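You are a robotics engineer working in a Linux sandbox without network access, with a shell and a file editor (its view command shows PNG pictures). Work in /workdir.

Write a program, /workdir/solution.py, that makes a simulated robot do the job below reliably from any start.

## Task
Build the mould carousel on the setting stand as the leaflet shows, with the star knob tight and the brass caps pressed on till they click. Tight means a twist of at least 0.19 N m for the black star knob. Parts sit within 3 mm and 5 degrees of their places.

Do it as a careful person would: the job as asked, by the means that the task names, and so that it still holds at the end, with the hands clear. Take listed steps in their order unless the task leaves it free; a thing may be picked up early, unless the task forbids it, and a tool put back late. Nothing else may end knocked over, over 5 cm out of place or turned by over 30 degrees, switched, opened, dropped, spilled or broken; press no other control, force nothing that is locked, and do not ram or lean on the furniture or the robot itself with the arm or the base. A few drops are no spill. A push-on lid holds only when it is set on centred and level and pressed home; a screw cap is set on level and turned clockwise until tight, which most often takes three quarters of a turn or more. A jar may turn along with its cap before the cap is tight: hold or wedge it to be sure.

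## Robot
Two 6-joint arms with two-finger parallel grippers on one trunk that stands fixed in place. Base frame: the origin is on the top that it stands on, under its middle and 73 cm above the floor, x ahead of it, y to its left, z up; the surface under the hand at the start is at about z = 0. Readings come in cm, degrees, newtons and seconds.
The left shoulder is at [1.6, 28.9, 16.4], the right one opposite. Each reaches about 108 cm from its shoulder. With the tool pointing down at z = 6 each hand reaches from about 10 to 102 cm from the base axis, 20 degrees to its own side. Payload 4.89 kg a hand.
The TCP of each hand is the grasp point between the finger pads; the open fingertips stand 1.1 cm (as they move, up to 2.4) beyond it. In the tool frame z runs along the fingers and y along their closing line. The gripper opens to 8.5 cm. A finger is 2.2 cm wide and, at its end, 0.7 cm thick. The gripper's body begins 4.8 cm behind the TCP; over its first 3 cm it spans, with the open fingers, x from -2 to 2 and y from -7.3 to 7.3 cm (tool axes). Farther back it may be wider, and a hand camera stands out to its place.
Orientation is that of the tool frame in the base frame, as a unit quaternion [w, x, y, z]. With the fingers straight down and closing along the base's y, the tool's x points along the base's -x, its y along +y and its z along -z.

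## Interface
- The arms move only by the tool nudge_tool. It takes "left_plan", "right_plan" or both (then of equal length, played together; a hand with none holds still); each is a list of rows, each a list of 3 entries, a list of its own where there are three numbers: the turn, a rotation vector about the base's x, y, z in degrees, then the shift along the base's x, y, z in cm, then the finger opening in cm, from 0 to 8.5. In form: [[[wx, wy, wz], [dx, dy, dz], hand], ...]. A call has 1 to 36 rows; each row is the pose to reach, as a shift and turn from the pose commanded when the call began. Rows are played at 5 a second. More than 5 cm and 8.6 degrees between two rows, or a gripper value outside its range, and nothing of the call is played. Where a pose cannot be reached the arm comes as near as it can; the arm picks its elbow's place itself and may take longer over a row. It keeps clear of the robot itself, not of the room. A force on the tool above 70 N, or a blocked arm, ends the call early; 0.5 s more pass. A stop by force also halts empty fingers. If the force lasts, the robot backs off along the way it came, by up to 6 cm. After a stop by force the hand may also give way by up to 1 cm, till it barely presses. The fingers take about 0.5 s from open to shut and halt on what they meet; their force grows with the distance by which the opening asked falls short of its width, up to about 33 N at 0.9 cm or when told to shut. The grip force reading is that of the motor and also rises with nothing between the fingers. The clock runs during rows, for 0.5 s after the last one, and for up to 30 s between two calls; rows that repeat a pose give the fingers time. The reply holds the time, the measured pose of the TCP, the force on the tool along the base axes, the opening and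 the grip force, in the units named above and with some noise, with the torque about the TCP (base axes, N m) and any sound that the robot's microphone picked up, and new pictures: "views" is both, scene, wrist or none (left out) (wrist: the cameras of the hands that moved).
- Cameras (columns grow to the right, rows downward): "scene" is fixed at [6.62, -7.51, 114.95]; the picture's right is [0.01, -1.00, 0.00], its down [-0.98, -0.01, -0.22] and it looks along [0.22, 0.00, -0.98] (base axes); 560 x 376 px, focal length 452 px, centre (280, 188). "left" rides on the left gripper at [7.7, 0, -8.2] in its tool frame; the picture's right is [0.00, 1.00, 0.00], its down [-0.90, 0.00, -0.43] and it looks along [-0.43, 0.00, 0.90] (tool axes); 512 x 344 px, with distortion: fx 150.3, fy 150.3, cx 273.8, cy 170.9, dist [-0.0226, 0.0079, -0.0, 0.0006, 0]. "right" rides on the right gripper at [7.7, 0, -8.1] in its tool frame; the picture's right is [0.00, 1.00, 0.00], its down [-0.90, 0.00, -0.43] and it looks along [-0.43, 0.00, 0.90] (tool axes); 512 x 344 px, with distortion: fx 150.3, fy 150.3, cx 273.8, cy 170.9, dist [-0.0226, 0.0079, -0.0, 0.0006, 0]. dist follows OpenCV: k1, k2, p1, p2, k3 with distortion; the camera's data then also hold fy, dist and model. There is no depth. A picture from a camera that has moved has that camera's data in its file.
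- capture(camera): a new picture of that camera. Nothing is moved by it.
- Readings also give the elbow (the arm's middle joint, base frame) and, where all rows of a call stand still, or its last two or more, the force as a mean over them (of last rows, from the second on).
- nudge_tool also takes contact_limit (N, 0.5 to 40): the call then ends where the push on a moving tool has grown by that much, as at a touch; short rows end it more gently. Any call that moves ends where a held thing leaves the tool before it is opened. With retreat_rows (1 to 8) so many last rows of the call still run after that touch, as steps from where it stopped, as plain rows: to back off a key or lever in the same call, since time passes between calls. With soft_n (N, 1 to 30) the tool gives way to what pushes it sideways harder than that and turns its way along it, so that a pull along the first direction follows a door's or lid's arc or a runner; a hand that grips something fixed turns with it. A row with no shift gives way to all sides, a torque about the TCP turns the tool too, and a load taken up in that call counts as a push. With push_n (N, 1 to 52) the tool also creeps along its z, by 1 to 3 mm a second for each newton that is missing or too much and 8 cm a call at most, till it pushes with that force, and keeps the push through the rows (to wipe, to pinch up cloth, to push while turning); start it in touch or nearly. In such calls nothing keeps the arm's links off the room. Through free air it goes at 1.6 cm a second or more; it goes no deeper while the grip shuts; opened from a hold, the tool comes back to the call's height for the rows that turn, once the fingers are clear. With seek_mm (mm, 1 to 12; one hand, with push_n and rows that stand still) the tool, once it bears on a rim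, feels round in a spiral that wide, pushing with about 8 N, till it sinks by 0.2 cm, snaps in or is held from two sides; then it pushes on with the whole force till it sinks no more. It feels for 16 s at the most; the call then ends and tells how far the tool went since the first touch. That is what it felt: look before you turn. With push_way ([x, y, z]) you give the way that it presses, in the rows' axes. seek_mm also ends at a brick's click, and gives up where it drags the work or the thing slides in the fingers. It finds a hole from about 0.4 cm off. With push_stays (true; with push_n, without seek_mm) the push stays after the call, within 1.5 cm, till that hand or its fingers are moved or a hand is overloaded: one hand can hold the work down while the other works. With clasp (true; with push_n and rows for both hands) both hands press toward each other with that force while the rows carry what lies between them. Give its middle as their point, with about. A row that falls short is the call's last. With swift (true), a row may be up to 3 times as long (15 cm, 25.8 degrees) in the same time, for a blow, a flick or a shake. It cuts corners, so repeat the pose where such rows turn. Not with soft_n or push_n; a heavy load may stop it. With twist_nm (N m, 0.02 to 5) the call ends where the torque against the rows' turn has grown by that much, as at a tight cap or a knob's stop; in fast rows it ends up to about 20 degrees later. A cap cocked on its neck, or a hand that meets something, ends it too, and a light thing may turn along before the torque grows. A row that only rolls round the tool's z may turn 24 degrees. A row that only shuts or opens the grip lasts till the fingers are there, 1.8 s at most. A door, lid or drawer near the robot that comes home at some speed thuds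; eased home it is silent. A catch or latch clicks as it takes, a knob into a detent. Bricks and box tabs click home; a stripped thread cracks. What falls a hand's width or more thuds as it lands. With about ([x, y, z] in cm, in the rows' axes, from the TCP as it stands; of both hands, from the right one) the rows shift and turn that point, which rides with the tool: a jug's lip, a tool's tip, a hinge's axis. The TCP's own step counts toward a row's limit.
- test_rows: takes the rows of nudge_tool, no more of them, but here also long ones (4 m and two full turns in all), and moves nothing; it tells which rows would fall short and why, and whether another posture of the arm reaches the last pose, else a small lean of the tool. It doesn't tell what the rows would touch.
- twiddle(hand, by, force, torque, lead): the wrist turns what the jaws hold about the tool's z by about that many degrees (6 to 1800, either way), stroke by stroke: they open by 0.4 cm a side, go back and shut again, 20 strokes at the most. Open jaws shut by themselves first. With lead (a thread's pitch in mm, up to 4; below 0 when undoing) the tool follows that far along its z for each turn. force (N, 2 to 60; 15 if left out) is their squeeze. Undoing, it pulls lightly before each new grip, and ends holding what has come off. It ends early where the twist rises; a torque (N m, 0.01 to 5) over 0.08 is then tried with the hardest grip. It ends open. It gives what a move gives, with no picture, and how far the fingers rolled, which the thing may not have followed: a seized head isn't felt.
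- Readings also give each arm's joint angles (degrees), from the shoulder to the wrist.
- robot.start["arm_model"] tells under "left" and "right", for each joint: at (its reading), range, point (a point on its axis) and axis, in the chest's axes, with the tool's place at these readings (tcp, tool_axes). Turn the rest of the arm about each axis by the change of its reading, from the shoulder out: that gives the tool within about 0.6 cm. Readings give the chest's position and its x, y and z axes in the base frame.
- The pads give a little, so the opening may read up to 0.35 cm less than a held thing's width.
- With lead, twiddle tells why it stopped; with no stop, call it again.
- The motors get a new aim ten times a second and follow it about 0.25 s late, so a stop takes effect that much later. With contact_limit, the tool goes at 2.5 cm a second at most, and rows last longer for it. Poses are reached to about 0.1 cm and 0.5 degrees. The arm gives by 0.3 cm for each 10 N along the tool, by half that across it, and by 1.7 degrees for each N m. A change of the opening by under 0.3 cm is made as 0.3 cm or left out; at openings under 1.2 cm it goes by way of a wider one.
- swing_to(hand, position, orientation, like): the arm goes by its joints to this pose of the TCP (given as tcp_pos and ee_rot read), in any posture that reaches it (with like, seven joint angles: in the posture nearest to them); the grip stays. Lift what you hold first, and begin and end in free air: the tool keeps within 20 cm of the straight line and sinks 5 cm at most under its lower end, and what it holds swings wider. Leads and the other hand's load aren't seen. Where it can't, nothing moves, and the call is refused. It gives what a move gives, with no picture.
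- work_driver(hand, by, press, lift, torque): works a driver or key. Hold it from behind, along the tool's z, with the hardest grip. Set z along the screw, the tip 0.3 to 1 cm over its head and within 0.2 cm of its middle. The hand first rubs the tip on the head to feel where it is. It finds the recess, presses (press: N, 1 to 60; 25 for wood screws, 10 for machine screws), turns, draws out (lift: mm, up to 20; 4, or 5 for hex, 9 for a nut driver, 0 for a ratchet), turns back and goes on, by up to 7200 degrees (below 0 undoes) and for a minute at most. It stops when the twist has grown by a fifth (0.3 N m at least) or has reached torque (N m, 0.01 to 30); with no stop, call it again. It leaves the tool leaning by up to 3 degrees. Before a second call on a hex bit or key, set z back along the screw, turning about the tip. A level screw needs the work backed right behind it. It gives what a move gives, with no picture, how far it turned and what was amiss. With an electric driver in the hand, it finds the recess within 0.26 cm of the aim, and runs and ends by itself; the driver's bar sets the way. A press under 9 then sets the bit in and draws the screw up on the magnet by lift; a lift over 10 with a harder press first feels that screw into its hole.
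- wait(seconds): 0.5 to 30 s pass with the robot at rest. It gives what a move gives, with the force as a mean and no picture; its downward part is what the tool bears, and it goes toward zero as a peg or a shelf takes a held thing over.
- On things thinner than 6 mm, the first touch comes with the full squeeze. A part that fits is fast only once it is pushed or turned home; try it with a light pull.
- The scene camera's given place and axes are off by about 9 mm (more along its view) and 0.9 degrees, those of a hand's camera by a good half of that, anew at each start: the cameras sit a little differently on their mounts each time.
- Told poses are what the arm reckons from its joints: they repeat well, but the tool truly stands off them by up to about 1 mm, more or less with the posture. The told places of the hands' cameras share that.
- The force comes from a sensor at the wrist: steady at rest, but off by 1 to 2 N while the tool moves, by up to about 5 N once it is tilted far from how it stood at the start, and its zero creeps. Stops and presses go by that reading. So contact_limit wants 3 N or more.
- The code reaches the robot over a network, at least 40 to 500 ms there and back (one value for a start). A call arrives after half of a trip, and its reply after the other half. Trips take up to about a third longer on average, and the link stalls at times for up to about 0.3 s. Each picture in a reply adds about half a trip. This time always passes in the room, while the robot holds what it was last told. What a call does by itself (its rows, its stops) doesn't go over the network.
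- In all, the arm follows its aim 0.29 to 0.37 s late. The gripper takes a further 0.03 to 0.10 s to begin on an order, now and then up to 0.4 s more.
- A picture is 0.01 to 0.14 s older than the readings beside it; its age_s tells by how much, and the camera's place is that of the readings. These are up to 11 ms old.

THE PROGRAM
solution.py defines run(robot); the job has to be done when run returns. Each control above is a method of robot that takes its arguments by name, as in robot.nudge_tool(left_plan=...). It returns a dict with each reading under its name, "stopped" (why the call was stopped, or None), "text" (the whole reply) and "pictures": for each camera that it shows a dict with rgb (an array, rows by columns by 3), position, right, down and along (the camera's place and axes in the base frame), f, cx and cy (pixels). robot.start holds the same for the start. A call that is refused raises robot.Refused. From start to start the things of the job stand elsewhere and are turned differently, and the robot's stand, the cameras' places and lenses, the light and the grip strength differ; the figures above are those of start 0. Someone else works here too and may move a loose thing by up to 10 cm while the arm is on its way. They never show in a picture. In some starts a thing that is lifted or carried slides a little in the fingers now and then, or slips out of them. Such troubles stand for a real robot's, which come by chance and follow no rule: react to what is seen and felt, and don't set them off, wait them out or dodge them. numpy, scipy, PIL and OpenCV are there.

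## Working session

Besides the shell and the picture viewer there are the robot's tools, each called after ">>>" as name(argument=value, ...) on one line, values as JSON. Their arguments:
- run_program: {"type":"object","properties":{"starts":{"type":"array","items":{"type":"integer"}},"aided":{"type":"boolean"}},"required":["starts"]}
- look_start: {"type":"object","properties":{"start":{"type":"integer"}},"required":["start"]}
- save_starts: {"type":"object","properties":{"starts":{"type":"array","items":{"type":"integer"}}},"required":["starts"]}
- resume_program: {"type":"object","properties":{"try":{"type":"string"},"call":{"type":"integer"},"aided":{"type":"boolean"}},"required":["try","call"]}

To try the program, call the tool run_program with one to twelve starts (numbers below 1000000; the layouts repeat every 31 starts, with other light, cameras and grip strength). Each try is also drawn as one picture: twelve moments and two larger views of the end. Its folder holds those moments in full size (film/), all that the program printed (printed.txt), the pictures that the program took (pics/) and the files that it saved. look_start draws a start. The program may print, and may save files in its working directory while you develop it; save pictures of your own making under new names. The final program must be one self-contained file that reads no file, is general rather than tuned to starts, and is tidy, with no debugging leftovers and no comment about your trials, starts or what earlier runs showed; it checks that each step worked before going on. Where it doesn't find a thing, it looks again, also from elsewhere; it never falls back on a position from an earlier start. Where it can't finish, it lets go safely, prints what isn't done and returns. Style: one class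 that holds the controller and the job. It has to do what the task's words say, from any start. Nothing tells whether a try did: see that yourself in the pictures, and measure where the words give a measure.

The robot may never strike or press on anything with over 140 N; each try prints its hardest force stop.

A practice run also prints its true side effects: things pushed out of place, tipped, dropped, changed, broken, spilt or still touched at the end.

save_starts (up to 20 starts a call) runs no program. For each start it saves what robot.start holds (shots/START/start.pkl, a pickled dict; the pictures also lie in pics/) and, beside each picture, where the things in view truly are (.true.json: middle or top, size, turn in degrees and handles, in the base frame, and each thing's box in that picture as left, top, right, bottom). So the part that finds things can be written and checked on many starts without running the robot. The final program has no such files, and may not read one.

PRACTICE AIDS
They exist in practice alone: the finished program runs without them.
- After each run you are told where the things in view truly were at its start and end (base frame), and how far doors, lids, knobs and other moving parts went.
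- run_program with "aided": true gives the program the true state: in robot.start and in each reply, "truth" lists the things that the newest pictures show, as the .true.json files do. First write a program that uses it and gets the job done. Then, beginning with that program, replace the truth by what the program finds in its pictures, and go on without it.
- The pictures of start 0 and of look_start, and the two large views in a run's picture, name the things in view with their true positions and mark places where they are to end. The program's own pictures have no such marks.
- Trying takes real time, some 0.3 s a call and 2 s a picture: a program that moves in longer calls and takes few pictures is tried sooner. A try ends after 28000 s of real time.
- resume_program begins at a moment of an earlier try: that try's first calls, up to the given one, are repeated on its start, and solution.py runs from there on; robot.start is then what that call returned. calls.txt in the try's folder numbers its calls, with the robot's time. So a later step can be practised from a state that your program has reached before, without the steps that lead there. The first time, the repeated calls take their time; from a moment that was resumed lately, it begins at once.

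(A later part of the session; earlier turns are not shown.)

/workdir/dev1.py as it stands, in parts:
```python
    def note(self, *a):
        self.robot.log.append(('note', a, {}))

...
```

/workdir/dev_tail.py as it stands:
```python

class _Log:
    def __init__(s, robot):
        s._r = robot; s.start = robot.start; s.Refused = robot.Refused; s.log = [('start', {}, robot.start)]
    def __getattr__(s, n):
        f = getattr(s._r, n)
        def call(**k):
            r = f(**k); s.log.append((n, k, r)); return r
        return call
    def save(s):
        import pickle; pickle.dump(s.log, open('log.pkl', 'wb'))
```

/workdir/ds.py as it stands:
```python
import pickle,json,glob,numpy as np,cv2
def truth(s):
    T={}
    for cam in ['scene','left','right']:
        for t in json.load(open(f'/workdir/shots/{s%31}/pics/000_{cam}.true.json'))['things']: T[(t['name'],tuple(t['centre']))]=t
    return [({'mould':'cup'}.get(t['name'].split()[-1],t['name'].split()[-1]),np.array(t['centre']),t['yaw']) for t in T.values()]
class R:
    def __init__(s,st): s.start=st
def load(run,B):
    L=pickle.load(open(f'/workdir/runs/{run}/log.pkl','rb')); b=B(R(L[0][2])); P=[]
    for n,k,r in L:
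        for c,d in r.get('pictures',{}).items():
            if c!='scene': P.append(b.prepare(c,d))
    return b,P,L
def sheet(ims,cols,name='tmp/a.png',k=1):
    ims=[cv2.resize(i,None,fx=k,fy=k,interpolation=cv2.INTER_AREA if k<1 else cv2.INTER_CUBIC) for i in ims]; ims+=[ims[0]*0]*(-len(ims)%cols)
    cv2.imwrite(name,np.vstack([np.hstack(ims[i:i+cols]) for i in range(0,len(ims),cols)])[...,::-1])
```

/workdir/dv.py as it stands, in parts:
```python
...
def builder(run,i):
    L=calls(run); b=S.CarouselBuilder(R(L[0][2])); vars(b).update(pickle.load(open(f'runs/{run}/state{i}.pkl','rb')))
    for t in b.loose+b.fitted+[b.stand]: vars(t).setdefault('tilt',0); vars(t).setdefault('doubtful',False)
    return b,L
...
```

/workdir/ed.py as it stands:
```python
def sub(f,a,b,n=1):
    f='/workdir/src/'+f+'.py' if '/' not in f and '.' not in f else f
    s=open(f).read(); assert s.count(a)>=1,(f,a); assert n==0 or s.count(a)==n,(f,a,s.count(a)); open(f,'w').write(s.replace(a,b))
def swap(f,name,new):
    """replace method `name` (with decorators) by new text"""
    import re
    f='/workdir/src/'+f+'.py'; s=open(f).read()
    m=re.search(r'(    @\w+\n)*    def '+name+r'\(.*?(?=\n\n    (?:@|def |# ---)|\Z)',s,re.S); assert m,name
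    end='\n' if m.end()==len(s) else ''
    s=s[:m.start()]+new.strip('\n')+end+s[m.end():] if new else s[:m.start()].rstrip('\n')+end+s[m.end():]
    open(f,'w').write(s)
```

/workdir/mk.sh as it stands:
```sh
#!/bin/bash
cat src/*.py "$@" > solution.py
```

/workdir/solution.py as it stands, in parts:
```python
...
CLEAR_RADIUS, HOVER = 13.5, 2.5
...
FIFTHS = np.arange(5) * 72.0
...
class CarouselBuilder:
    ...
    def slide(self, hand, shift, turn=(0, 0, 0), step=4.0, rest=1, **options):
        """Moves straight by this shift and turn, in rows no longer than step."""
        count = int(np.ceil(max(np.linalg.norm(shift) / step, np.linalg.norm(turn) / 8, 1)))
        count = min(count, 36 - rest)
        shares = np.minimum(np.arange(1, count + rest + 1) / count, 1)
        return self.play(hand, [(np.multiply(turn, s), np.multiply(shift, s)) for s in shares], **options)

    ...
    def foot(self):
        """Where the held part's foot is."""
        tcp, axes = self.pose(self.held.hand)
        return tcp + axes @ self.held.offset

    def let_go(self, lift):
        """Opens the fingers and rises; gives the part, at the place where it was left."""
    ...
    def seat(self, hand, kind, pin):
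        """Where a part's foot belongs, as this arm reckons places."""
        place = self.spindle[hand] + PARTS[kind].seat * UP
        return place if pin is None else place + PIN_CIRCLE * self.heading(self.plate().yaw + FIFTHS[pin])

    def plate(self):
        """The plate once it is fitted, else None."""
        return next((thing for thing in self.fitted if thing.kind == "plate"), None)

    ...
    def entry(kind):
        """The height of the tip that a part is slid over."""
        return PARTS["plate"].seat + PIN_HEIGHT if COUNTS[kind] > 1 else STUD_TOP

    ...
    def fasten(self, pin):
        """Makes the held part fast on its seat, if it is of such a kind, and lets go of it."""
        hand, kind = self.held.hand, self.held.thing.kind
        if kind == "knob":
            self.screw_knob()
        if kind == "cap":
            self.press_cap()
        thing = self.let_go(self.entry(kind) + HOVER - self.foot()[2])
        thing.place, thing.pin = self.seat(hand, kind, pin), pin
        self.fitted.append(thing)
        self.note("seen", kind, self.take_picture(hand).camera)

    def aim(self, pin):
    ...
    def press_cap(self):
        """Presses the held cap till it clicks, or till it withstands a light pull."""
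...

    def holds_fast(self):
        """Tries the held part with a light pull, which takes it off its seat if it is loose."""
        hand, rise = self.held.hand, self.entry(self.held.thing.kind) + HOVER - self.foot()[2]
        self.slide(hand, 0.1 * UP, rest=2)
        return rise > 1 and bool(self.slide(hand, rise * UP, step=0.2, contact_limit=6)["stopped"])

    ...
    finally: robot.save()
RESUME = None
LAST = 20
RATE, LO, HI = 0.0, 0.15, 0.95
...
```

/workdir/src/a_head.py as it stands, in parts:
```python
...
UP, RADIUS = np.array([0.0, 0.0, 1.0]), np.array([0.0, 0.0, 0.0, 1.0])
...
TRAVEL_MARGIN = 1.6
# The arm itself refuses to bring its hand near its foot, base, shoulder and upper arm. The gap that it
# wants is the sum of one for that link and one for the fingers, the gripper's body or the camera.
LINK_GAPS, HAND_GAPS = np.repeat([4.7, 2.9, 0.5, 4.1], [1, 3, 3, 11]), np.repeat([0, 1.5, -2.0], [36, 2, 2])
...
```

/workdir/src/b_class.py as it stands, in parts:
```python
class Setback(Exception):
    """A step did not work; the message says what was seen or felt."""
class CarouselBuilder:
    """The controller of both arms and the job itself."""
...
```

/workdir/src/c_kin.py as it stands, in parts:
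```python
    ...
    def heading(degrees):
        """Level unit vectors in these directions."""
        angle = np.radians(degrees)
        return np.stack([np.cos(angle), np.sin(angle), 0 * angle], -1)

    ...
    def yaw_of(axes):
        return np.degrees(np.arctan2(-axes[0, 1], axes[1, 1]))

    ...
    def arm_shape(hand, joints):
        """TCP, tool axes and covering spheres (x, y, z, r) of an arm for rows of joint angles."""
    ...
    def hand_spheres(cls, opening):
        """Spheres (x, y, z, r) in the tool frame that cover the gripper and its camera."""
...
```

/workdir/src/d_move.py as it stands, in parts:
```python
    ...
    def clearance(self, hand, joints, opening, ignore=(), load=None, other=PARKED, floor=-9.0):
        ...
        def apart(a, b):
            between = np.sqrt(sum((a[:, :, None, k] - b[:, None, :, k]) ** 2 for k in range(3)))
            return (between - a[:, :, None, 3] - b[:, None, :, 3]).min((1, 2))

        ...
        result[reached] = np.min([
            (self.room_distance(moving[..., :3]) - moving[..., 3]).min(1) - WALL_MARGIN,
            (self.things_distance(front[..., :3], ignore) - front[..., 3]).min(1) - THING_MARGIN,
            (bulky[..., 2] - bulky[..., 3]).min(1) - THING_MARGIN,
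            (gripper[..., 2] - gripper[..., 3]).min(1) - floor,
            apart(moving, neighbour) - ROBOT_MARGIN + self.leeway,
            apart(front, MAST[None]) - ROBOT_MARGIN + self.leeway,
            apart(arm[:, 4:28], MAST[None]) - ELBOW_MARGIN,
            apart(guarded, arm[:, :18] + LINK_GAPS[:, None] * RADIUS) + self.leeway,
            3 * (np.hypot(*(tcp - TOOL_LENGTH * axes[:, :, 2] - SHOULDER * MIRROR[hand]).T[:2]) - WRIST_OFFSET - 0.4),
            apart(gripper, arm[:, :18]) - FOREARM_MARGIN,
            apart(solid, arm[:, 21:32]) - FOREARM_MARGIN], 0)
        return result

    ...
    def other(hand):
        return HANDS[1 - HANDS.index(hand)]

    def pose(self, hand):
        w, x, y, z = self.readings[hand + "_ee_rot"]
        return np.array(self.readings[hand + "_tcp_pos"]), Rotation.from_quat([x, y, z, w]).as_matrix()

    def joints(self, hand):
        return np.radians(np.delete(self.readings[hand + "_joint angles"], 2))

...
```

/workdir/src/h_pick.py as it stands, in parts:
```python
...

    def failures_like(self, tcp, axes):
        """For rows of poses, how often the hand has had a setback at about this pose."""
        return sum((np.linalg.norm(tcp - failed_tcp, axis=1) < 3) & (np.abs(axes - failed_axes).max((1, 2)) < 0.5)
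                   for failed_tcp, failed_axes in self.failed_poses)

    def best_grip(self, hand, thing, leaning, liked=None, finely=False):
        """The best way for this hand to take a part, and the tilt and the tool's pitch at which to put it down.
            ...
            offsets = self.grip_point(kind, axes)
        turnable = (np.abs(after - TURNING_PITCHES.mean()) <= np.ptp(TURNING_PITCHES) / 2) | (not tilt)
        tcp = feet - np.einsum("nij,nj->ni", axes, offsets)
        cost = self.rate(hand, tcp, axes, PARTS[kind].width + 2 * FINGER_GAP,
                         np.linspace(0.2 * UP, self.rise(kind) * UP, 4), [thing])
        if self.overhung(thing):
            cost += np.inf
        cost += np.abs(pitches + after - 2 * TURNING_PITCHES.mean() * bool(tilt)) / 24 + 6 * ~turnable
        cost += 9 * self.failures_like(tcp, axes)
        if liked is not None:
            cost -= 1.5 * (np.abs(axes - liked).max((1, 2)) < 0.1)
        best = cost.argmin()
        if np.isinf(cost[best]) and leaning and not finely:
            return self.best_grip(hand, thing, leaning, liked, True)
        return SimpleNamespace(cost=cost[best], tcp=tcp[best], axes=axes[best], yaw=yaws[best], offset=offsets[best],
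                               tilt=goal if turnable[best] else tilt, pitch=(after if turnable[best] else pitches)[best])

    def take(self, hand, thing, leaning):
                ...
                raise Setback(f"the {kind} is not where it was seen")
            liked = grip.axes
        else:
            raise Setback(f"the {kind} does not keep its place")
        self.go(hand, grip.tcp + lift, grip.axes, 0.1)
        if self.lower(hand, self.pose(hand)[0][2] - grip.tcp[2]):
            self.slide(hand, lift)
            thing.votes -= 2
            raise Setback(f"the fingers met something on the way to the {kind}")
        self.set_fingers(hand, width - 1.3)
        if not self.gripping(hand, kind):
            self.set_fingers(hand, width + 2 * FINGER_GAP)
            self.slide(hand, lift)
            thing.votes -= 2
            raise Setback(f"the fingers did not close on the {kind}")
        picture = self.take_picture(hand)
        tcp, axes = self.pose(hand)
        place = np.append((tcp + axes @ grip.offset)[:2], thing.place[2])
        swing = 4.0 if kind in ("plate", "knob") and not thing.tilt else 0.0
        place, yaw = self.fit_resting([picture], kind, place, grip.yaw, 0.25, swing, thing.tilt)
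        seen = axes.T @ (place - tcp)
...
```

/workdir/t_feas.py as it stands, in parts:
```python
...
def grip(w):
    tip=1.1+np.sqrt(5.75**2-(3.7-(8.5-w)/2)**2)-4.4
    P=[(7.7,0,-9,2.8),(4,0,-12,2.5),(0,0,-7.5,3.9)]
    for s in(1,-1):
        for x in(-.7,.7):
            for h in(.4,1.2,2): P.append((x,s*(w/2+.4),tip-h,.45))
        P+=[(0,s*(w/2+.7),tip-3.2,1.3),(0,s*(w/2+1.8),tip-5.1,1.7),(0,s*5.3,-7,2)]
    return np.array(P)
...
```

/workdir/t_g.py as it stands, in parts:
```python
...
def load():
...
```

```bash
cd /workdir && cat why.py; cat > tmp/q.py <<'EOF'
import sys; sys.path.insert(0,'/workdir')
from dv import *
b,L=builder('025_start67',14)
def gaps(b,hand):
    j=b.joints(hand); tcp,axes,arm=b.arm_shape(hand,j); sh=b.hand_spheres(b.readings[hand+'_gripper_width'])
    g=np.column_stack([tcp[0]+sh[:,:3]@axes[0].T,sh[:,3]]); me=np.vstack([arm[0],g])
    _,_,oa=b.arm_shape(b.other(hand),b.joints(b.other(hand)))
    out=[]
    for name,o in (('other',oa[0]),('mast',S.MAST)):
        d=np.linalg.norm(me[:,None,:3]-o[None,:,:3],axis=2)-me[:,None,3]-o[None,:,3]
        for nm,sl in (('upper',slice(4,21)),('fore',slice(21,33)),('wrist',slice(33,42)),('head',slice(42,47)),('fing',slice(47,83)),('body',slice(83,85)),('cam',slice(85,87))):
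            x=d[sl]; i,k=np.unravel_index(x.argmin(),x.shape)
            if x.min()<8: out.append(f'{name}:{nm}[{i}]-{k}={x.min():.1f}')
    return np.degrees(j).round(0),tcp[0],' '.join(out)
for i,(n,k,r) in enumerate(L):
    if 'out of reach' in r.get('text',''):
        b.readings=r; print(i,*gaps(b,'left'))
b.readings=L[424][2] if L[424][0]!='capture' else L[423][2]
t=[t for t in b.loose if t.kind=='cup'][0]; print(t.place)
for lw in (0,.8,1.6):
    b.leeway=lw
    for h in S.HANDS:
        for lean in (False,True):
            g=b.best_grip(h,t,lean); print(lw,h,lean,round(g.cost,1),g.tcp,b.yaw_of(g.axes*[-1,1,-1]).round(),g.pitch)
print([(t.kind,t.place) for t in b.loose])
EOF
python3 tmp/q.py
```

```text
from dv import *
def parts(self,hand,joints,opening,ignore):
    tcp, axes, arm = self.arm_shape(hand, joints)
    def placed(spheres, origin, frame):
        centres = origin[:, None] + np.einsum("nij,kj->nki", frame, spheres[:, :3])
        return np.dstack([centres, np.broadcast_to(spheres[:, 3], centres.shape[:2])])
    def apart(a, b):
        between = np.linalg.norm(a[:, :, None, :3] - b[:, None, :, :3], axis=-1)
        return (between - a[:, :, None, 3] - b[:, None, :, 3]).min((1, 2))
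    shape = self.hand_spheres(opening); gripper=placed(shape,tcp,axes)
    ot,oa,oarm=self.arm_shape(self.other(hand), S.PARKED)
    nb=np.hstack([oarm, placed(self.hand_spheres(8.5), ot, oa), S.MAST[None]])
    moving, front = np.hstack([arm[:, 4:], gripper]), np.hstack([arm[:, 28:], gripper])
    bulky=np.hstack([arm[:,21:],gripper[:,shape[:,3]>1]])
    w=(self.room_distance(moving[..., :3]) - moving[..., 3]); t=(self.things_distance(front[..., :3], ignore) - front[..., 3])
    return np.array([w.min(1),w.argmin(1)+4,t.min(1),t.argmin(1)+28,(bulky[..., 2] - bulky[..., 3]).min(1),(bulky[..., 2] - bulky[..., 3]).argmin(1)+21,apart(moving, nb),apart(np.hstack([arm[:, 38:], gripper + S.HAND_GAPS[:, None] * S.RADIUS]), arm[:, :18] + S.LINK_GAPS[:, None] * S.RADIUS),apart(gripper, arm[:, 21:32])]).T
428 [ 64.  65.  40. 109.  45. -84.] [ 17.11 -49.89   7.95] other:fing[29]-1=3.2 other:body[1]-2=7.7 mast:upper[11]-4=5.2
435 [ 64.  64.  40. 109.  45.  95.] [ 17.15 -49.85   8.39] other:fing[14]-1=3.3 other:body[1]-2=7.8 other:cam[0]-3=4.8 mast:upper[11]-4=5.3
443 [ 64.  65.  41. 109.  45. -85.] [ 17.55 -49.62   7.66] other:fing[29]-1=3.6 mast:upper[11]-4=5.4
450 [ 64.  64.  41. 109.  45.  95.] [ 17.46 -49.57   7.69] other:fing[14]-1=3.5 other:body[1]-2=8.0 other:cam[0]-3=4.9 mast:upper[11]-4=5.4
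458 [ 64.  64.  41. 109.  45. -85.] [ 17.47 -49.6    7.67] other:fing[29]-1=3.5 other:body[1]-2=8.0 mast:upper[11]-4=5.4
468 [ 64.  64.  40. 109.  45.  96.] [ 16.96 -49.93   8.34] other:fing[14]-1=3.2 other:body[1]-2=7.6 other:cam[0]-3=4.7 mast:upper[11]-4=5.2
476 [ 64.  64.  41. 109.  45. -85.] [ 17.6  -49.57   7.59] other:fing[29]-1=3.6 mast:upper[11]-4=5.4
484 [ 64.  64.  41. 109.  45.  96.] [ 17.14 -49.89   8.28] other:fing[14]-1=3.3 other:body[1]-2=7.7 other:cam[0]-3=4.8 mast:upper[11]-4=5.3
492 [ 64.  64.  41. 109.  45. -85.] [ 17.44 -49.61   7.74] other:fing[29]-1=3.5 other:body[1]-2=8.0 mast:upper[11]-4=5.4
499 [ 64.  64.  41. 109.  45.  96.] [ 17.42 -49.57   8.23] other:fing[14]-1=3.5 other:body[1]-2=8.0 other:cam[0]-3=5.0 mast:upper[11]-4=5.5
[ 16.53 -50.08   0.  ]
0 left False inf [ 16.53 -50.08   4.45] -0.0 0
0 left True 7.6 [ 16.98 -49.82   4.57] -150.0 -45
0 right False inf [ 16.53 -50.08   4.45] -0.0 0
0 right True inf [ 16.13 -50.08   4.63] 0.0 -40
0.8 left False inf [ 16.53 -50.08   4.45] -0.0 0
0.8 left True 5.2 [ 16.98 -49.82   4.57] -150.0 -45
0.8 right False inf [ 16.53 -50.08   4.45] -0.0 0
0.8 right True 6.0 [ 16.72 -50.1    4.7 ] -5.0 30
1.6 left False inf [ 16.53 -50.08   4.45] -0.0 0
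1.6 left True 3.8 [ 16.69 -49.99   4.7 ] -150.0 -30
1.6 right False inf [ 16.53 -50.08   4.45] -0.0 0
1.6 right True 6.7 [ 17.03 -49.95   4.57] 15.0 45
[('cap', array([ 46.35, -16.17,   0.  ])), ('cap', array([ 20.83, -14.46,   0.  ])), ('cap', array([ 40.32, -36.5 ,   0.  ])), ('cap', array([ 40.26, -43.87,   0.  ])), ('cap', array([ 58.82, -38.38,   0.  ])), ('cup', array([ 16.53, -50.08,   0.  ]))]
```

```bash
cd /workdir; grep -l "test_rows" *.py tmp/*.py old/*.py 2>/dev/null; python3 - <<'EOF'
import pickle,glob
seen=0
for f in sorted(glob.glob('runs/0[01]*/log.pkl')):
    import os
    if os.path.getsize(f)>30e6: continue
    try: L=pickle.load(open(f,'rb'))
    except Exception: continue
    T=[(k,r) for n,k,r in L if n=='test_rows']
    if T:
        print(f,len(T)); 
        for k,r in T[:1]+[t for t in T if 'short' in t[1]['text']][:2]: print(list(r.keys()), r['text'][:500],'\n--')
        seen+=1
        if seen>1: break
EOF
```

```text
dev4.py
dev6.py
e1.py
runs/003_start0/log.pkl 1
['stopped', 'text', 'every row is in reach', 'truth', 'pictures'] every row is in reach 
--
```

```bash
cd /workdir && cat > tmp/q.py <<'EOF'
import sys; sys.path.insert(0,'/workdir')
from dv import *
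import glob
# all refusals by "robot's body" in all logged runs: gaps to own and other links
for f in sorted(glob.glob('runs/0[12]*/log.pkl')):
    try: L=[x for x in pickle.load(open(f,'rb')) if x[0] not in('note','step')]
    except Exception: continue
    b=S.CarouselBuilder(R(L[0][2])); n=0
    for i,(nm,k,r) in enumerate(L):
        t=r.get('text','')
        if 'out of reach' in t and nm=='nudge_tool':
            hand='left' if 'left hand out' in t else 'right'; b.readings=r
            j=b.joints(hand); tcp,axes,arm=b.arm_shape(hand,j); sh=b.hand_spheres(r[hand+'_gripper_width'])
            g=np.column_stack([tcp[0]+sh[:,:3]@axes[0].T,sh[:,3]+S.HAND_GAPS]); me=np.vstack([arm[0,38:],g])
            oa=b.arm_shape(b.other(hand),b.joints(b.other(hand)))[2][0]; out=[]
            for name,o in (('own',arm[0,:18]),('other',oa[:18])):
                d=np.linalg.norm(me[:,None,:3]-o[None,:,:3],axis=2)-me[:,None,3]-o[None,:,3]-S.LINK_GAPS
                a,c=np.unravel_index(d.argmin(),d.shape); out.append(f'{name} {a-9}-{c}={d.min():.1f}')
            why=t.split('out of reach')[1].split('(row')[1].split(';')[0][:50]
            n+=1
            if n<4: print(f[5:-8],i,hand,tcp[0].round(1),*out,why)
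EOF
python3 tmp/q.py
```

```text
010_start0 476 right [ 23.2 -26.9   5.2] own -9-9=-0.2 other 16-7=41.8  6: the arm would meet the robot's body
015_start17 173 right [ 26.  -32.8   5.8] own -9-9=-0.1 other 38-7=45.8  17: the arm would meet the robot's body
016_start11 350 right [ 29.  -33.9   3.3] own -9-8=-0.5 other -9-8=47.7  14: the arm would meet the robot's body
016_start11 357 right [ 29.  -34.1   3.6] own -9-8=-0.4 other -9-8=47.9  13: the arm would meet the robot's body
016_start11 363 right [ 29.  -34.    3.4] own -9-8=-0.4 other -9-8=47.8  14: the arm would meet the robot's body
016_start5 254 right [ 17.1 -19.9   3. ] own -9-8=-0.4 other 16-7=33.1  16: the arm would meet the robot's body
016_start5 260 right [ 17.1 -19.9   2.8] own -9-8=-0.6 other 16-7=33.2  16: the arm would meet the robot's body
016_start5 266 right [ 17.2 -19.8   2.9] own -9-8=-0.5 other 16-7=33.1  16: the arm would meet the robot's body
016_start6 75 right [ 29.  -47.8   4. ] own -9-8=-0.5 other -9-8=56.5  19: the arm would meet the robot's body
016_start6 158 right [ 28.9 -47.6   4.2] own -9-9=-0.5 other -9-8=56.4  18: the arm would meet the robot's body
016_start6 304 right [ 18.1 -48.1   7.4] own 18-0=-0.3 other -9-9=58.3  6: the arm would meet the robot's body
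016_start7 489 right [ 15.9 -25.    8.6] own 37-7=-0.4 other 33-7=38.9  1: the arm would meet the robot's body
016_start7 490 right [ 15.9 -25.    8.6] own 37-7=-0.4 other 33-7=38.9  1: the arm would meet the robot's body
016_start7 491 right [ 15.9 -24.9   8.5] own 37-7=-0.4 other 33-7=38.8  1: the arm would meet the robot's body
016_start8 459 right [ 13.5 -25.6  11.8] own 37-7=-0.9 other 33-7=38.1  4: the arm would meet the robot's body
016_start8 460 right [ 13.5 -25.6  11.7] own 37-7=-1.0 other 33-7=38.1  1: the arm would meet the robot's body
016_start8 461 right [ 13.5 -25.6  11.7] own 37-7=-1.0 other 33-7=38.1  1: the arm would meet the robot's body
023_start28 507 right [ 49.2 -31.8   7.7] own -9-10=13.4 other -5-7=36.6  2: the arm would meet the robot's body
025_start67 428 left [ 17.1 -49.9   7.9] own -9-17=24.5 other 18-0=-1.2  12: the arm would meet the robot's body
025_start67 435 left [ 17.2 -49.8   8.4] own -9-17=24.5 other 6-0=-1.0  11: the arm would meet the robot's body
025_start67 443 left [ 17.6 -49.6   7.7] own -9-17=24.5 other 18-0=-1.0  12: the arm would meet the robot's body
```

```bash
cd /workdir && cat > tmp/p.py <<'EOF'
import sys; sys.path.insert(0,'/workdir')
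from ed import *
sub('d_move','''            apart(guarded, arm[:, :18] + LINK_GAPS[:, None] * RADIUS) + self.leeway,
''','''            *(apart(guarded, links[:, :18] + LINK_GAPS[:, None] * RADIUS) + self.leeway for links in (arm, other_arm)),
''')
sub('a_head','''# The arm itself refuses to bring its hand near its foot, base, shoulder and upper arm. The gap that it
''','''# The robot refuses to bring a hand near an arm's foot, base, shoulder and upper arm. The gap that it
''')
swap('h_pick','failures_like','''
    def failure_cost(self, tcp, axes):
        """The cost of rows of poses for the setbacks that the hand has had there; two rule a pose out."""
        count = sum((np.linalg.norm(tcp - failed_tcp, axis=1) < 3) & (np.abs(axes - failed_axes).max((1, 2)) < 0.5)
                    for failed_tcp, failed_axes in self.failed_poses)
        return np.array([0, 9, np.inf])[np.minimum(count, 2)]
''')
sub('h_pick','9 * self.failures_like(tcp, axes)','self.failure_cost(tcp, axes)',2)
sub('h_pick','''            raise Setback(f"the fingers met something on the way to the {kind}")
''','''            raise Setback(f"the fingers met something on the way to the {kind}")
        if np.linalg.norm(self.pose(hand)[0] - grip.tcp) > 0.5:
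            self.failed_poses.append(self.trying)
            raise Setback(f"the arm fell short of the {kind}")
''')
EOF
python3 tmp/p.py && ./mk.sh dev1.py dev_tail.py && cat > tmp/q.py <<'EOF'
import sys; sys.path.insert(0,'/workdir')
from dv import *
b,L=builder('025_start67',14); b.readings=L[423][2]
t=[t for t in b.loose if t.kind=='cup'][0]
b.loose=[t]; b.side_wall=-90
from scipy.spatial import cKDTree
b.clutter=cKDTree([[0,0,-99.]])
for kind,r in (('cup',13.3),('cap',12.2),('ring',13.6)):
  for a in range(-90,91,22):
    t.kind=kind; t.place=np.array([6,-42,0.])+r*b.heading(a); out=[]
    for lw in (0,.8,1.6):
        b.leeway=lw; out.append(' '.join(f'{h[0]}:{g.cost:4.1f}/{g.pitch:3.0f}' for h in S.HANDS for g in [b.best_grip(h,t,True)]))
    print(kind,a,t.place[:2].round(1),' | '.join(out))
EOF
time python3 tmp/q.py
```

```text
cup -90 [  6.  -55.3] l: inf/-40 r: 3.8/ 45 | l: inf/-40 r: 3.8/-30 | l: inf/-40 r: 3.3/-30
cup -68 [ 11.  -54.3] l: inf/-40 r: 5.0/ 45 | l: inf/-40 r: 3.8/ 45 | l: inf/-40 r: 3.2/-30
cup -46 [ 15.2 -51.6] l: inf/-40 r: 4.0/ 45 | l: inf/-40 r: 3.8/ 45 | l: 8.3/ 45 r: 3.3/-30
cup -24 [ 18.2 -47.4] l: inf/-40 r: 4.9/ 45 | l: 5.8/-15 r: 3.8/ 45 | l: 3.4/-15 r: 3.2/-30
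cup -2 [ 19.3 -42.5] l: 1.9/-15 r: 4.2/ 45 | l: 1.8/-15 r: 3.8/ 45 | l: 1.8/-15 r: 3.2/-30
cup 20 [ 18.5 -37.5] l: 2.3/-15 r: 4.7/ 45 | l: 1.7/-15 r: 3.8/ 45 | l: 1.7/-15 r: 3.2/-30
cup 42 [ 15.9 -33.1] l: 8.1/ 50 r: 4.3/ 45 | l: 5.5/-30 r: 3.8/ 45 | l: 3.1/-30 r: 3.2/-30
cup 64 [ 11.8 -30. ] l: inf/-40 r: 4.5/ 45 | l: inf/-40 r: 3.8/ 45 | l: 8.8/ 65 r: 3.2/-30
cup 86 [  6.9 -28.7] l: inf/-40 r: 4.5/ 45 | l: inf/-40 r: 3.8/ 45 | l: inf/-40 r: 3.2/-30
cap -90 [  6.  -54.2] l: inf/-40 r: 7.2/ 45 | l: inf/-40 r: 4.8/ 45 | l: inf/-40 r: 3.3/-30
cap -68 [ 10.6 -53.3] l: inf/-40 r: 7.2/ 45 | l: inf/-40 r: 5.7/ 45 | l: inf/-40 r: 3.4/-30
cap -46 [ 14.5 -50.8] l: inf/-40 r: 7.3/ 45 | l: inf/-40 r: 4.9/ 45 | l: inf/-40 r: 3.3/-30
cap -24 [ 17.1 -47. ] l: inf/-40 r: 7.3/ 45 | l: inf/-40 r: 5.6/ 45 | l: 7.4/ 45 r: 3.3/-30
cap -2 [ 18.2 -42.4] l: 8.4/ 45 r: 7.5/ 45 | l: 3.1/-15 r: 5.1/ 45 | l: 1.8/-15 r: 3.9/ 45
cap 20 [ 17.5 -37.8] l: 5.1/-15 r: 7.0/ 40 | l: 3.5/-15 r: 5.4/ 45 | l: 1.7/-15 r: 3.3/-30
cap 42 [ 15.1 -33.8] l: inf/-40 r: 7.2/ 45 | l: 6.5/-35 r: 5.2/ 45 | l: 5.0/-30 r: 3.9/ 45
cap 64 [ 11.3 -31. ] l: inf/-40 r: 7.3/ 45 | l: inf/-40 r: 5.3/ 45 | l: 8.9/ 65 r: 3.3/-30
cap 86 [  6.9 -29.8] l: inf/-40 r: 7.3/ 45 | l: inf/-40 r: 5.3/ 45 | l: inf/-40 r: 3.8/ 45
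ring -90 [  6.  -55.6] l: inf/-40 r: 3.3/-30 | l: inf/-40 r: 3.3/-30 | l: inf/-40 r: 3.3/-30
ring -68 [ 11.1 -54.6] l: inf/-40 r: 3.3/-30 | l: inf/-40 r: 3.3/-30 | l: inf/-40 r: 3.3/-30
ring -46 [ 15.4 -51.8] l: inf/-40 r: 3.3/-30 | l: inf/-40 r: 3.3/-30 | l: 8.6/ 55 r: 3.3/-30
ring -24 [ 18.4 -47.5] l: inf/-40 r: 3.3/-30 | l: 5.4/-15 r: 3.3/-30 | l: 3.2/-15 r: 3.3/-30
ring -2 [ 19.6 -42.5] l: 1.8/-15 r: 3.3/-30 | l: 1.8/-15 r: 3.3/-30 | l: 1.7/-15 r: 3.3/-30
ring 20 [ 18.8 -37.3] l: 1.8/-15 r: 3.3/-30 | l: 1.7/-15 r: 3.3/-30 | l: 1.6/-15 r: 3.3/-30
ring 42 [ 16.1 -32.9] l: 6.5/-30 r: 3.3/-30 | l: 4.1/-30 r: 3.2/-30 | l: 3.0/-30 r: 3.2/-30
ring 64 [ 12.  -29.8] l: inf/-40 r: 3.3/-30 | l: inf/-40 r: 3.3/-30 | l: 7.7/-45 r: 3.3/-30
ring 86 [  6.9 -28.4] l: inf/-40 r: 3.3/-30 | l: inf/-40 r: 3.2/-30 | l: inf/-40 r: 3.2/-30
real	0m27.101s
user	0m26.692s
sys	0m0.462s
```

```bash
cd /workdir && sed -i 's/^RESUME = None/RESUME = ("025_start67",14)/; s/^LAST = 20/LAST = 15/' solution.py && tail -20 solution.py | grep -n "^RESUME\|^LAST"
```

```text
7:RESUME = ("025_start67",14)
8:LAST = 15
```

>>> resume_program(try="025_start67", call=424)

```text
start 67: the program ran to its end; ended at 1305 s after 56 calls; force stops 0; side effects: none; picture: runs/026_start67/film.png
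truly, at the start (base frame, cm): bronze thrust collar middle [48.6, 29.7, 0.5], turned -69.0 degrees; carousel plate middle [33.8, 19.0, 3.5], turned -180.0 degrees; red spacer sleeve middle [49.3, -6.9, 1.5], turned -85.0 degrees; clamp washer middle [59.6, 21.6, 0.4], turned 2.0 degrees; blue seat ring middle [27.2, 4.3, 0.5], turned 2.0 degrees; nylon cup mould middle [27.9, -24.0, 2.3], turned -20.0 degrees; blue seat ring middle [26.5, -6.7, 0.5], turned -123.0 degrees; nylon cup mould middle [16.6, -50.2, 2.3], turned -25.0 degrees; blue seat ring middle [26.9, -43.5, 0.5], turned 31.0 degrees; nylon cup mould middle [42.1, -24.2, 2.3], turned -82.0 degrees; blue seat ring middle [29.8, -54.1, 0.5], turned -62.0 degrees; nylon cup mould middle [20.0, -31.2, 2.3], turned -35.0 degrees; blue seat ring middle [30.4, -16.1, 0.5], turned -175.0 degrees; nylon cup mould middle [49.9, -36.9, 2.3], turned -116.0 degrees; brass mould cap middle [20.9, -14.5, 0.7], turned -172.0 degrees; brass mould cap middle [46.3, -16.0, 0.7], turned 78.0 degrees
truly, at the end (base frame, cm): carousel plate middle [35.7, -6.0, 8.5], turned 126.0 degrees; blue seat ring middle [37.8, -12.3, 6.1], turned -8.0 degrees; nylon cup mould middle [37.8, -12.3, 8.8], turned -1.0 degrees; blue seat ring middle [30.4, -2.1, 6.1], turned 117.0 degrees; nylon cup mould middle [30.3, -9.9, 8.8], turned 102.0 degrees; blue seat ring middle [37.8, 0.2, 6.1], turned 36.0 degrees; nylon cup mould middle [42.3, -6.0, 8.8], turned -72.0 degrees; blue seat ring middle [30.4, -9.8, 6.1], turned -83.0 degrees; nylon cup mould middle [30.4, -2.1, 8.8], turned 88.0 degrees; blue seat ring middle [42.4, -6.0, 6.1], turned 119.0 degrees; nylon cup mould middle [37.8, 0.3, 8.8], turned -64.0 degrees; brass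 mould cap middle [20.9, -14.5, 0.7], turned -172.0 degrees; brass mould cap middle [46.3, -16.0, 0.7], turned 78.0 degrees; brass mould cap middle [58.8, -38.3, 0.7], turned 117.0 degrees; brass mould cap middle [40.3, -43.7, 0.7], turned 118.0 degrees; brass mould cap middle [40.4, -36.4, 0.7], turned 111.0 degrees
The carousel is built: the knob is tight and all five caps are pressed on.
```

```bash
cd /workdir; ls start0 start0/pics shots | head -40
```

```text
shots:
0
1
10
11
12
13
14
15
16
17
18
19
2
20
21
22
23
24
25
26
27
28
29
3
30
4
5
6
7
8
9

start0:
pics

start0/pics:
000_left.json
000_left.png
000_right.json
```

View /workdir/runs/025_start69/film.png

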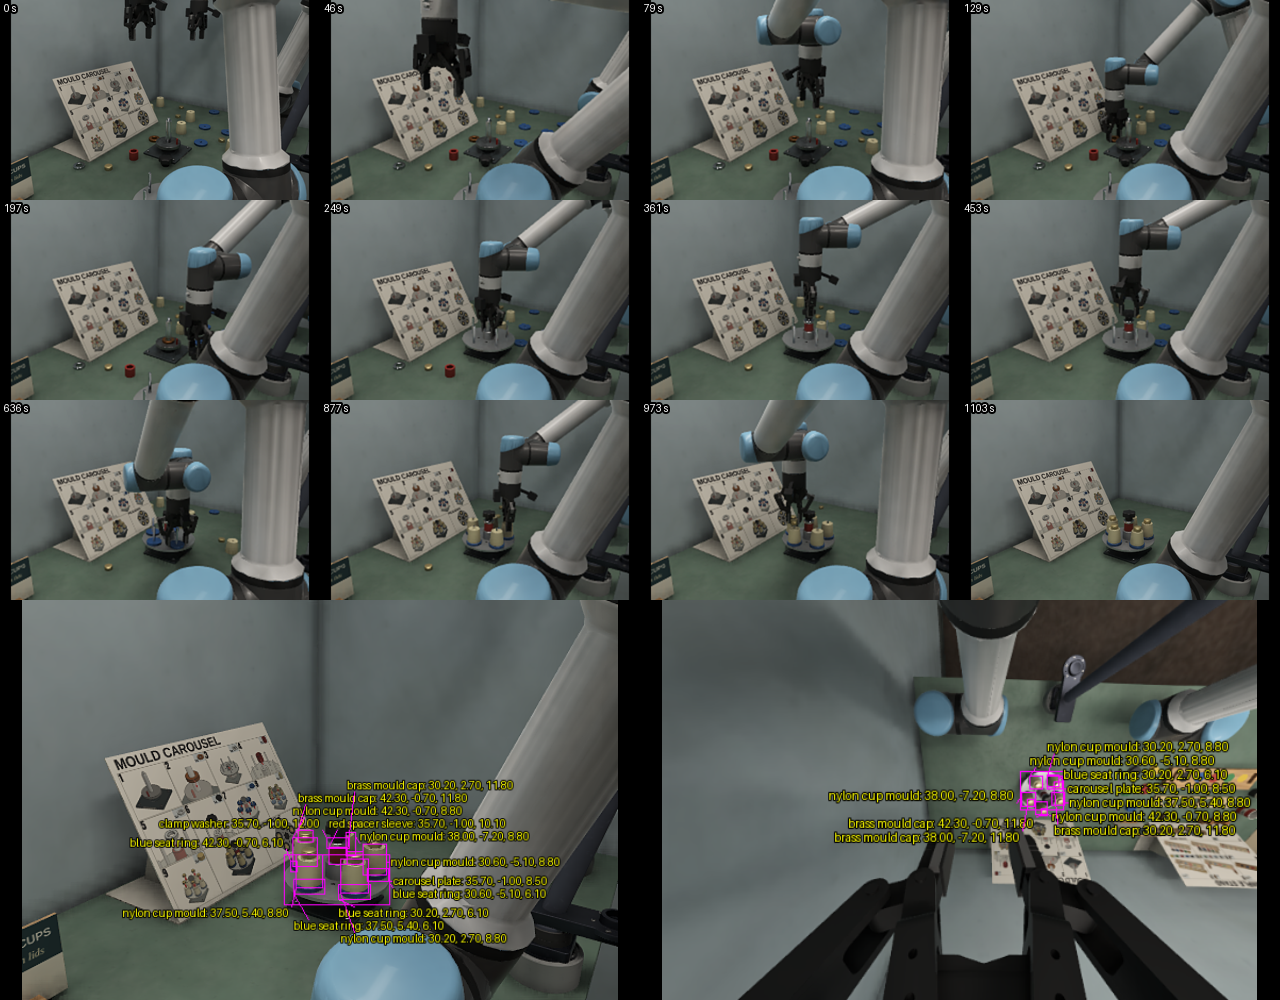

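```bash
cd /workdir && cat > tmp/q.py <<'EOF'
import sys; sys.path.insert(0,'/workdir')
import pickle,glob,numpy as np
for run in sorted(glob.glob('runs/025*')):
    A=pickle.load(open(run+'/log.pkl','rb')); st=pickle.load(open(run+'/state5.pkl','rb'))
    pl=[t for t in st['fitted'] if t.kind=='plate'][0]; s=st['stand']
    off=(pl.yaw-s.index-36+36)%72-36
    a=[k[2]+off for n,k,r in A if n=='note' and k[0]=='aim']
    print(run[-7:],f'index {s.index:6.1f} plate {off:4.1f} |',' '.join(f'{v:4.1f}' for v in a))
EOF
python3 tmp/q.py; python3 lg.py 025_start69 a 505:521
```

```text
start63 index  180.1 plate -0.4 | -0.8 -0.6 -0.1  0.7 -0.2  1.6  1.7  1.6  1.8  1.5  1.3  1.9 -2.0 -1.6 -2.0
start64 index  179.9 plate  1.5 | -0.8 -0.2 -0.3  2.0  2.3  3.0  3.1  2.7  2.5  1.9  2.0  2.2  2.1  1.1  1.6
start65 index  180.0 plate -0.2 |  1.2  2.6  1.0 -0.3 -0.9  0.0  0.0 -0.6 -0.6 -0.6 -0.6 -1.0 -1.5 -1.1  0.5
start66 index  180.2 plate  0.3 | -2.2 -2.7 -3.4 -3.5 -2.3 -2.7 -2.8 -2.9 -2.9 -2.9 -3.1 -2.7 -1.8 -1.3 -1.3 -1.4
start67 index  180.6 plate -1.8 |  2.3  1.3  2.4  1.2  1.4 -2.9 -3.2 -3.3 -3.0
start68 index  179.9 plate  0.3 |  0.1  0.4  0.5  1.9  1.3  0.5  0.3  0.1  0.2  0.1 -0.7 -0.9 -1.2  0.3  0.9
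start69 index  180.2 plate -0.1 | -0.7 -0.4  0.4 -0.1  0.5  1.3  1.2  1.2  1.3  0.4  0.3  1.8  1.8  1.3  1.7
start70 index  180.3 plate -0.0 |  0.7 -0.4 -0.7  0.9  0.7 -0.5 -1.2 -1.5 -1.5 -1.7 -0.6  0.0 -1.4 -0.9  1.3
start71 index  180.2 plate -0.5 |  0.4 -0.8  0.2  1.3  1.7  1.8  1.4  1.4  1.5  2.1 -1.3 -1.2 -0.9 -1.9 -1.9
start83 index  180.1 plate  0.2 | -1.8 -1.8 -1.5 -0.7  1.5  1.8  1.4  1.7  1.6  1.6  1.7  2.4  2.6  1.7  0.7
start84 index  180.0 plate -0.0 | -1.1 -0.1 -0.1 -0.1 -1.7 -2.0 -0.8 -0.5 -0.5 -0.2 -0.9 -1.4 -0.6 -1.3 -1.4
start85 index  180.2 plate  2.0 | -1.6 -0.6  0.1 -0.6  0.8  0.9  1.3  1.3  1.3  0.5  0.6 -0.0  0.6  0.7  1.0
505 1075s l nudg 21 {'contact_limit': 5} [ 23.1  -20.85   2.7 ] [-0.5 -1.4 -1.8] [ 0.2  -0.07  0.04] 4.16 
506 1076s l nudg 2 {} [ 23.13 -20.83   2.69] [ 0.  -1.3 -2.3] [ 0.22 -0.05  0.02] 2.61 
508 1078s l nudg 4 {} [ 23.1  -20.8    7.35] [ 0.  -1.4 -2.6] [ 0.2  -0.01  0.02] 2.61 
509 1081s l nudg 10 {} [30.4  -4.93 17.15] [-0.3 -0.9 -2.5] [ 0.14 -0.05  0.03] 2.61 
510 1082s l nudg 3 {} [30.4  -4.96 17.15] [-0.2 -0.9 -2.3] [ 0.13 -0.03  0.03] 2.61 
  n slip cap 0.05 [ 0.02 -0.    2.69] -0.07
  n aim [ 0.04 -0.02  5.  ] 1.81
512 1084s l nudg 2 {} [30.48 -5.1  15.52] [-0.1 -2.  -2.2] [ 0.28 -0.01  0.04] 2.61 
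513 1085s l nudg 2 {} [30.55 -5.04 15.51] [-0.2 -0.9 -2.2] [ 0.15 -0.03  0.04] 2.61 
514 1086s l nudg 2 {} [30.55 -5.04 15.48] [-0.5 -1.3 -2.2] [ 0.2  -0.08  0.04] 2.61 
515 1087s l nudg 2 {} [30.54 -5.04 15.46] [ 0.  -1.5 -1.8] [ 0.21 -0.01  0.03] 2.61 
516 1090s l nudg 14 {'contact_limit': 5} [30.57 -5.1  13.97] [-0.1 -0.9 -0.3] [ 0.14 -0.04  0.04] 2.61 
  n down [ 0.05 -0.03  0.18]
517 1093s l nudg 12 {'push_n': 24} [30.59 -5.17 13.39] [-3.1 -0.5 22.5] [ 0.42 -0.07  0.01] 2.61 heard: snap
  n press [30.59 -5.17 10.7 ] True
518 1096s l nudg 2 {} [30.66 -5.11 13.45] [-0.7 -1.  -1.2] [ 0.15 -0.1   0.04] 3.8 
519 1097s l nudg 3 {} [30.52 -5.13 16.16] [-0.1 -1.1 -2.1] [ 0.17 -0.02  0.01] 3.8 
  n seen cap left
  s 20 ('cap', 4) 520
521 1102s l nudg 21 {} [13.48 28.58 68.44] [-0.7 -1.1 -1.8] [ 0.16 -0.1   0.03] 3.8 
```

```bash
cd /workdir && cat > tmp/p.py <<'EOF'
import sys; sys.path.insert(0,'/workdir')
from ed import *
sub('i_fit','''            self.press_cap()
        thing = self.let_go(self.entry(kind) + HOVER - self.foot()[2])
''','''            self.press_cap()
            self.centre_plate(pin)
        thing = self.let_go(self.entry(kind) + HOVER - self.foot()[2])
        if kind == "plate":
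            thing.yaw -= (thing.yaw - self.stand.index) % 72 - 36
''')
sub('i_fit','''    def holds_fast(self):''','''    def centre_plate(self, pin):
        """Turns the plate, by the cap in the fingers, to the middle of its play on the red pin."""
        hand, along = self.held.hand, self.heading(self.plate().yaw + FIFTHS[pin] + 90)
        for _ in range(3):
            off = (self.seat(hand, "cap", pin) - self.foot()) @ along
            self.note("centre", off)
            if abs(off) < 0.06 or self.slide(hand, off * along, contact_limit=8)["stopped"]:
                return

    def holds_fast(self):''')
EOF
python3 tmp/p.py && ./mk.sh dev1.py dev_tail.py && python3 lg.py 025_start66 n | grep " s 15" && sed -i 's/^RESUME = None/RESUME = ("025_start66",15)/' solution.py; python3 lg.py 025_start66 a 470:500
```

```text
  s 15 ('cap', 0) 471
470 1067s l nudg 5 {} [30.07 -4.55 18.93] [-0.7 -0.3 -0.9] [ 0.04 -0.13 -0.02] 5.27 
  n seen cup left
  s 15 ('cap', 0) 471
472 1070s l nudg 9 {} [ 29.14 -29.76   7.2 ] [-0.9  0.5 -0.2] [-0.05 -0.15  0.  ] 4.22 
474 1072s l nudg 2 {} [ 29.16 -29.63   7.29] [-0.9  0.2 -0.2] [-0.02 -0.16  0.  ] 4.22 
475 1077s l nudg 21 {'contact_limit': 5} [ 29.14 -29.64   2.69] [-0.4  0.3  0.6] [-0.05 -0.07  0.  ] 4.22 
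476 1078s l nudg 2 {} [ 29.14 -29.65   2.7 ] [-0.4  0.1  0.9] [-0.02 -0.1   0.01] 2.58 
478 1080s l nudg 4 {} [ 29.14 -29.63   7.32] [-1.1  0.4 -1.3] [-0.05 -0.19 -0.01] 2.58 
479 1083s l nudg 13 {} [37.63 -7.22 17.22] [-1.2 -0.1 -0.7] [ 0.02 -0.21 -0.01] 2.58 
480 1085s l nudg 3 {} [37.63 -7.24 17.22] [-1.2  0.1 -0.5] [ 0.   -0.21 -0.02] 2.58 
  n slip cap 0.06 [-0.01 -0.    2.7 ] -0.11
  n aim [ 0.   -0.04  5.  ] -3.46
482 1086s l nudg 2 {} [37.43 -7.26 15.5 ] [-1.2  0.1 -0.5] [-0.02 -0.2   0.  ] 2.58 
483 1088s l nudg 2 {} [37.3  -7.34 15.47] [-1.2 -0.1 -0.8] [ 0.02 -0.21  0.01] 2.58 
484 1089s l nudg 2 {} [37.35 -7.27 15.57] [-1.2 -0.3 -0.8] [ 0.06 -0.2   0.  ] 2.58 
485 1090s l nudg 2 {} [37.36 -7.36 15.41] [-1.2 -0.1 -1.2] [ 0.02 -0.18  0.02] 2.58 
486 1093s l nudg 13 {'contact_limit': 5} [37.37 -7.34 13.96] [-1.1  0.3  0.5] [-0.06 -0.18  0.  ] 2.58 
  n down [ 0.02 -0.04  0.16]
487 1096s l nudg 12 {'push_n': 24} [37.53 -7.41 13.39] [-1.1  1.7 23.1] [0.09 0.06 0.11] 2.58 
  n press [37.56 -7.42 10.69] False
488 1100s l nudg 12 {'push_n': 34} [37.58 -7.42 13.35] [-1.   3.5 33.9] [ 0.24 -0.03  0.22] 2.58 
  n press [37.62 -7.43 10.65] False
489 1101s l nudg 3 {} [37.59 -7.42 13.35] [-0.6  3.  32.1] [ 0.25 -0.04  0.19] 2.58 
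490 1106s l nudg 21 {'contact_limit': 6} [37.38 -7.35 15.86] [-0.8 -0.1 -0.8] [ 0.01 -0.14  0.  ] 2.58 
  n SETBACK the cap does not click
491 1107s l nudg 3 {} [37.38 -7.34 15.92] [-0.8 -0.1 -1.1] [ 0.02 -0.14 -0.01] 2.58 
492 1110s l nudg 8 {'contact_limit': 6} [37.39 -7.35 17.28] [-1.3  0.2 -0.7] [-0.03 -0.2  -0.01] 2.58 
493 1113s l nudg 11 {} [ 28.97 -17.71   7.33] [-1.   0.5 -0.1] [-0.05 -0.16  0.01] 2.58 
494 1118s l nudg 21 {'contact_limit': 5} [ 28.98 -17.72   2.64] [-1.1 -0.2 -0.5] [ 0.03 -0.17  0.  ] 2.58 
495 1119s l nudg 2 {} [ 28.98 -17.72   2.64] [-0.9 -0.1  0. ] [ 0.01 -0.14  0.  ] 3.81 
496 1120s l nudg 3 {} [ 28.98 -17.73   7.27] [-0.7 -0.2 -0.5] [ 0.03 -0.13 -0.02] 3.81 
497 1127s l nudg 18 {} [43.93 27.28  7.28] [-1.1 -0.3 -0.9] [ 0.04 -0.19  0.  ] 4.22 
499 1129s l nudg 2 {} [44.38 27.3   7.28] [-1.1  0.2 -0.8] [-0.03 -0.2   0.01] 4.22 
500 1134s l nudg 21 {'contact_limit': 5} [44.38 27.36  2.7 ] [-1.3 -0.4  0.2] [ 0.07 -0.21  0.01] 4.22 
```

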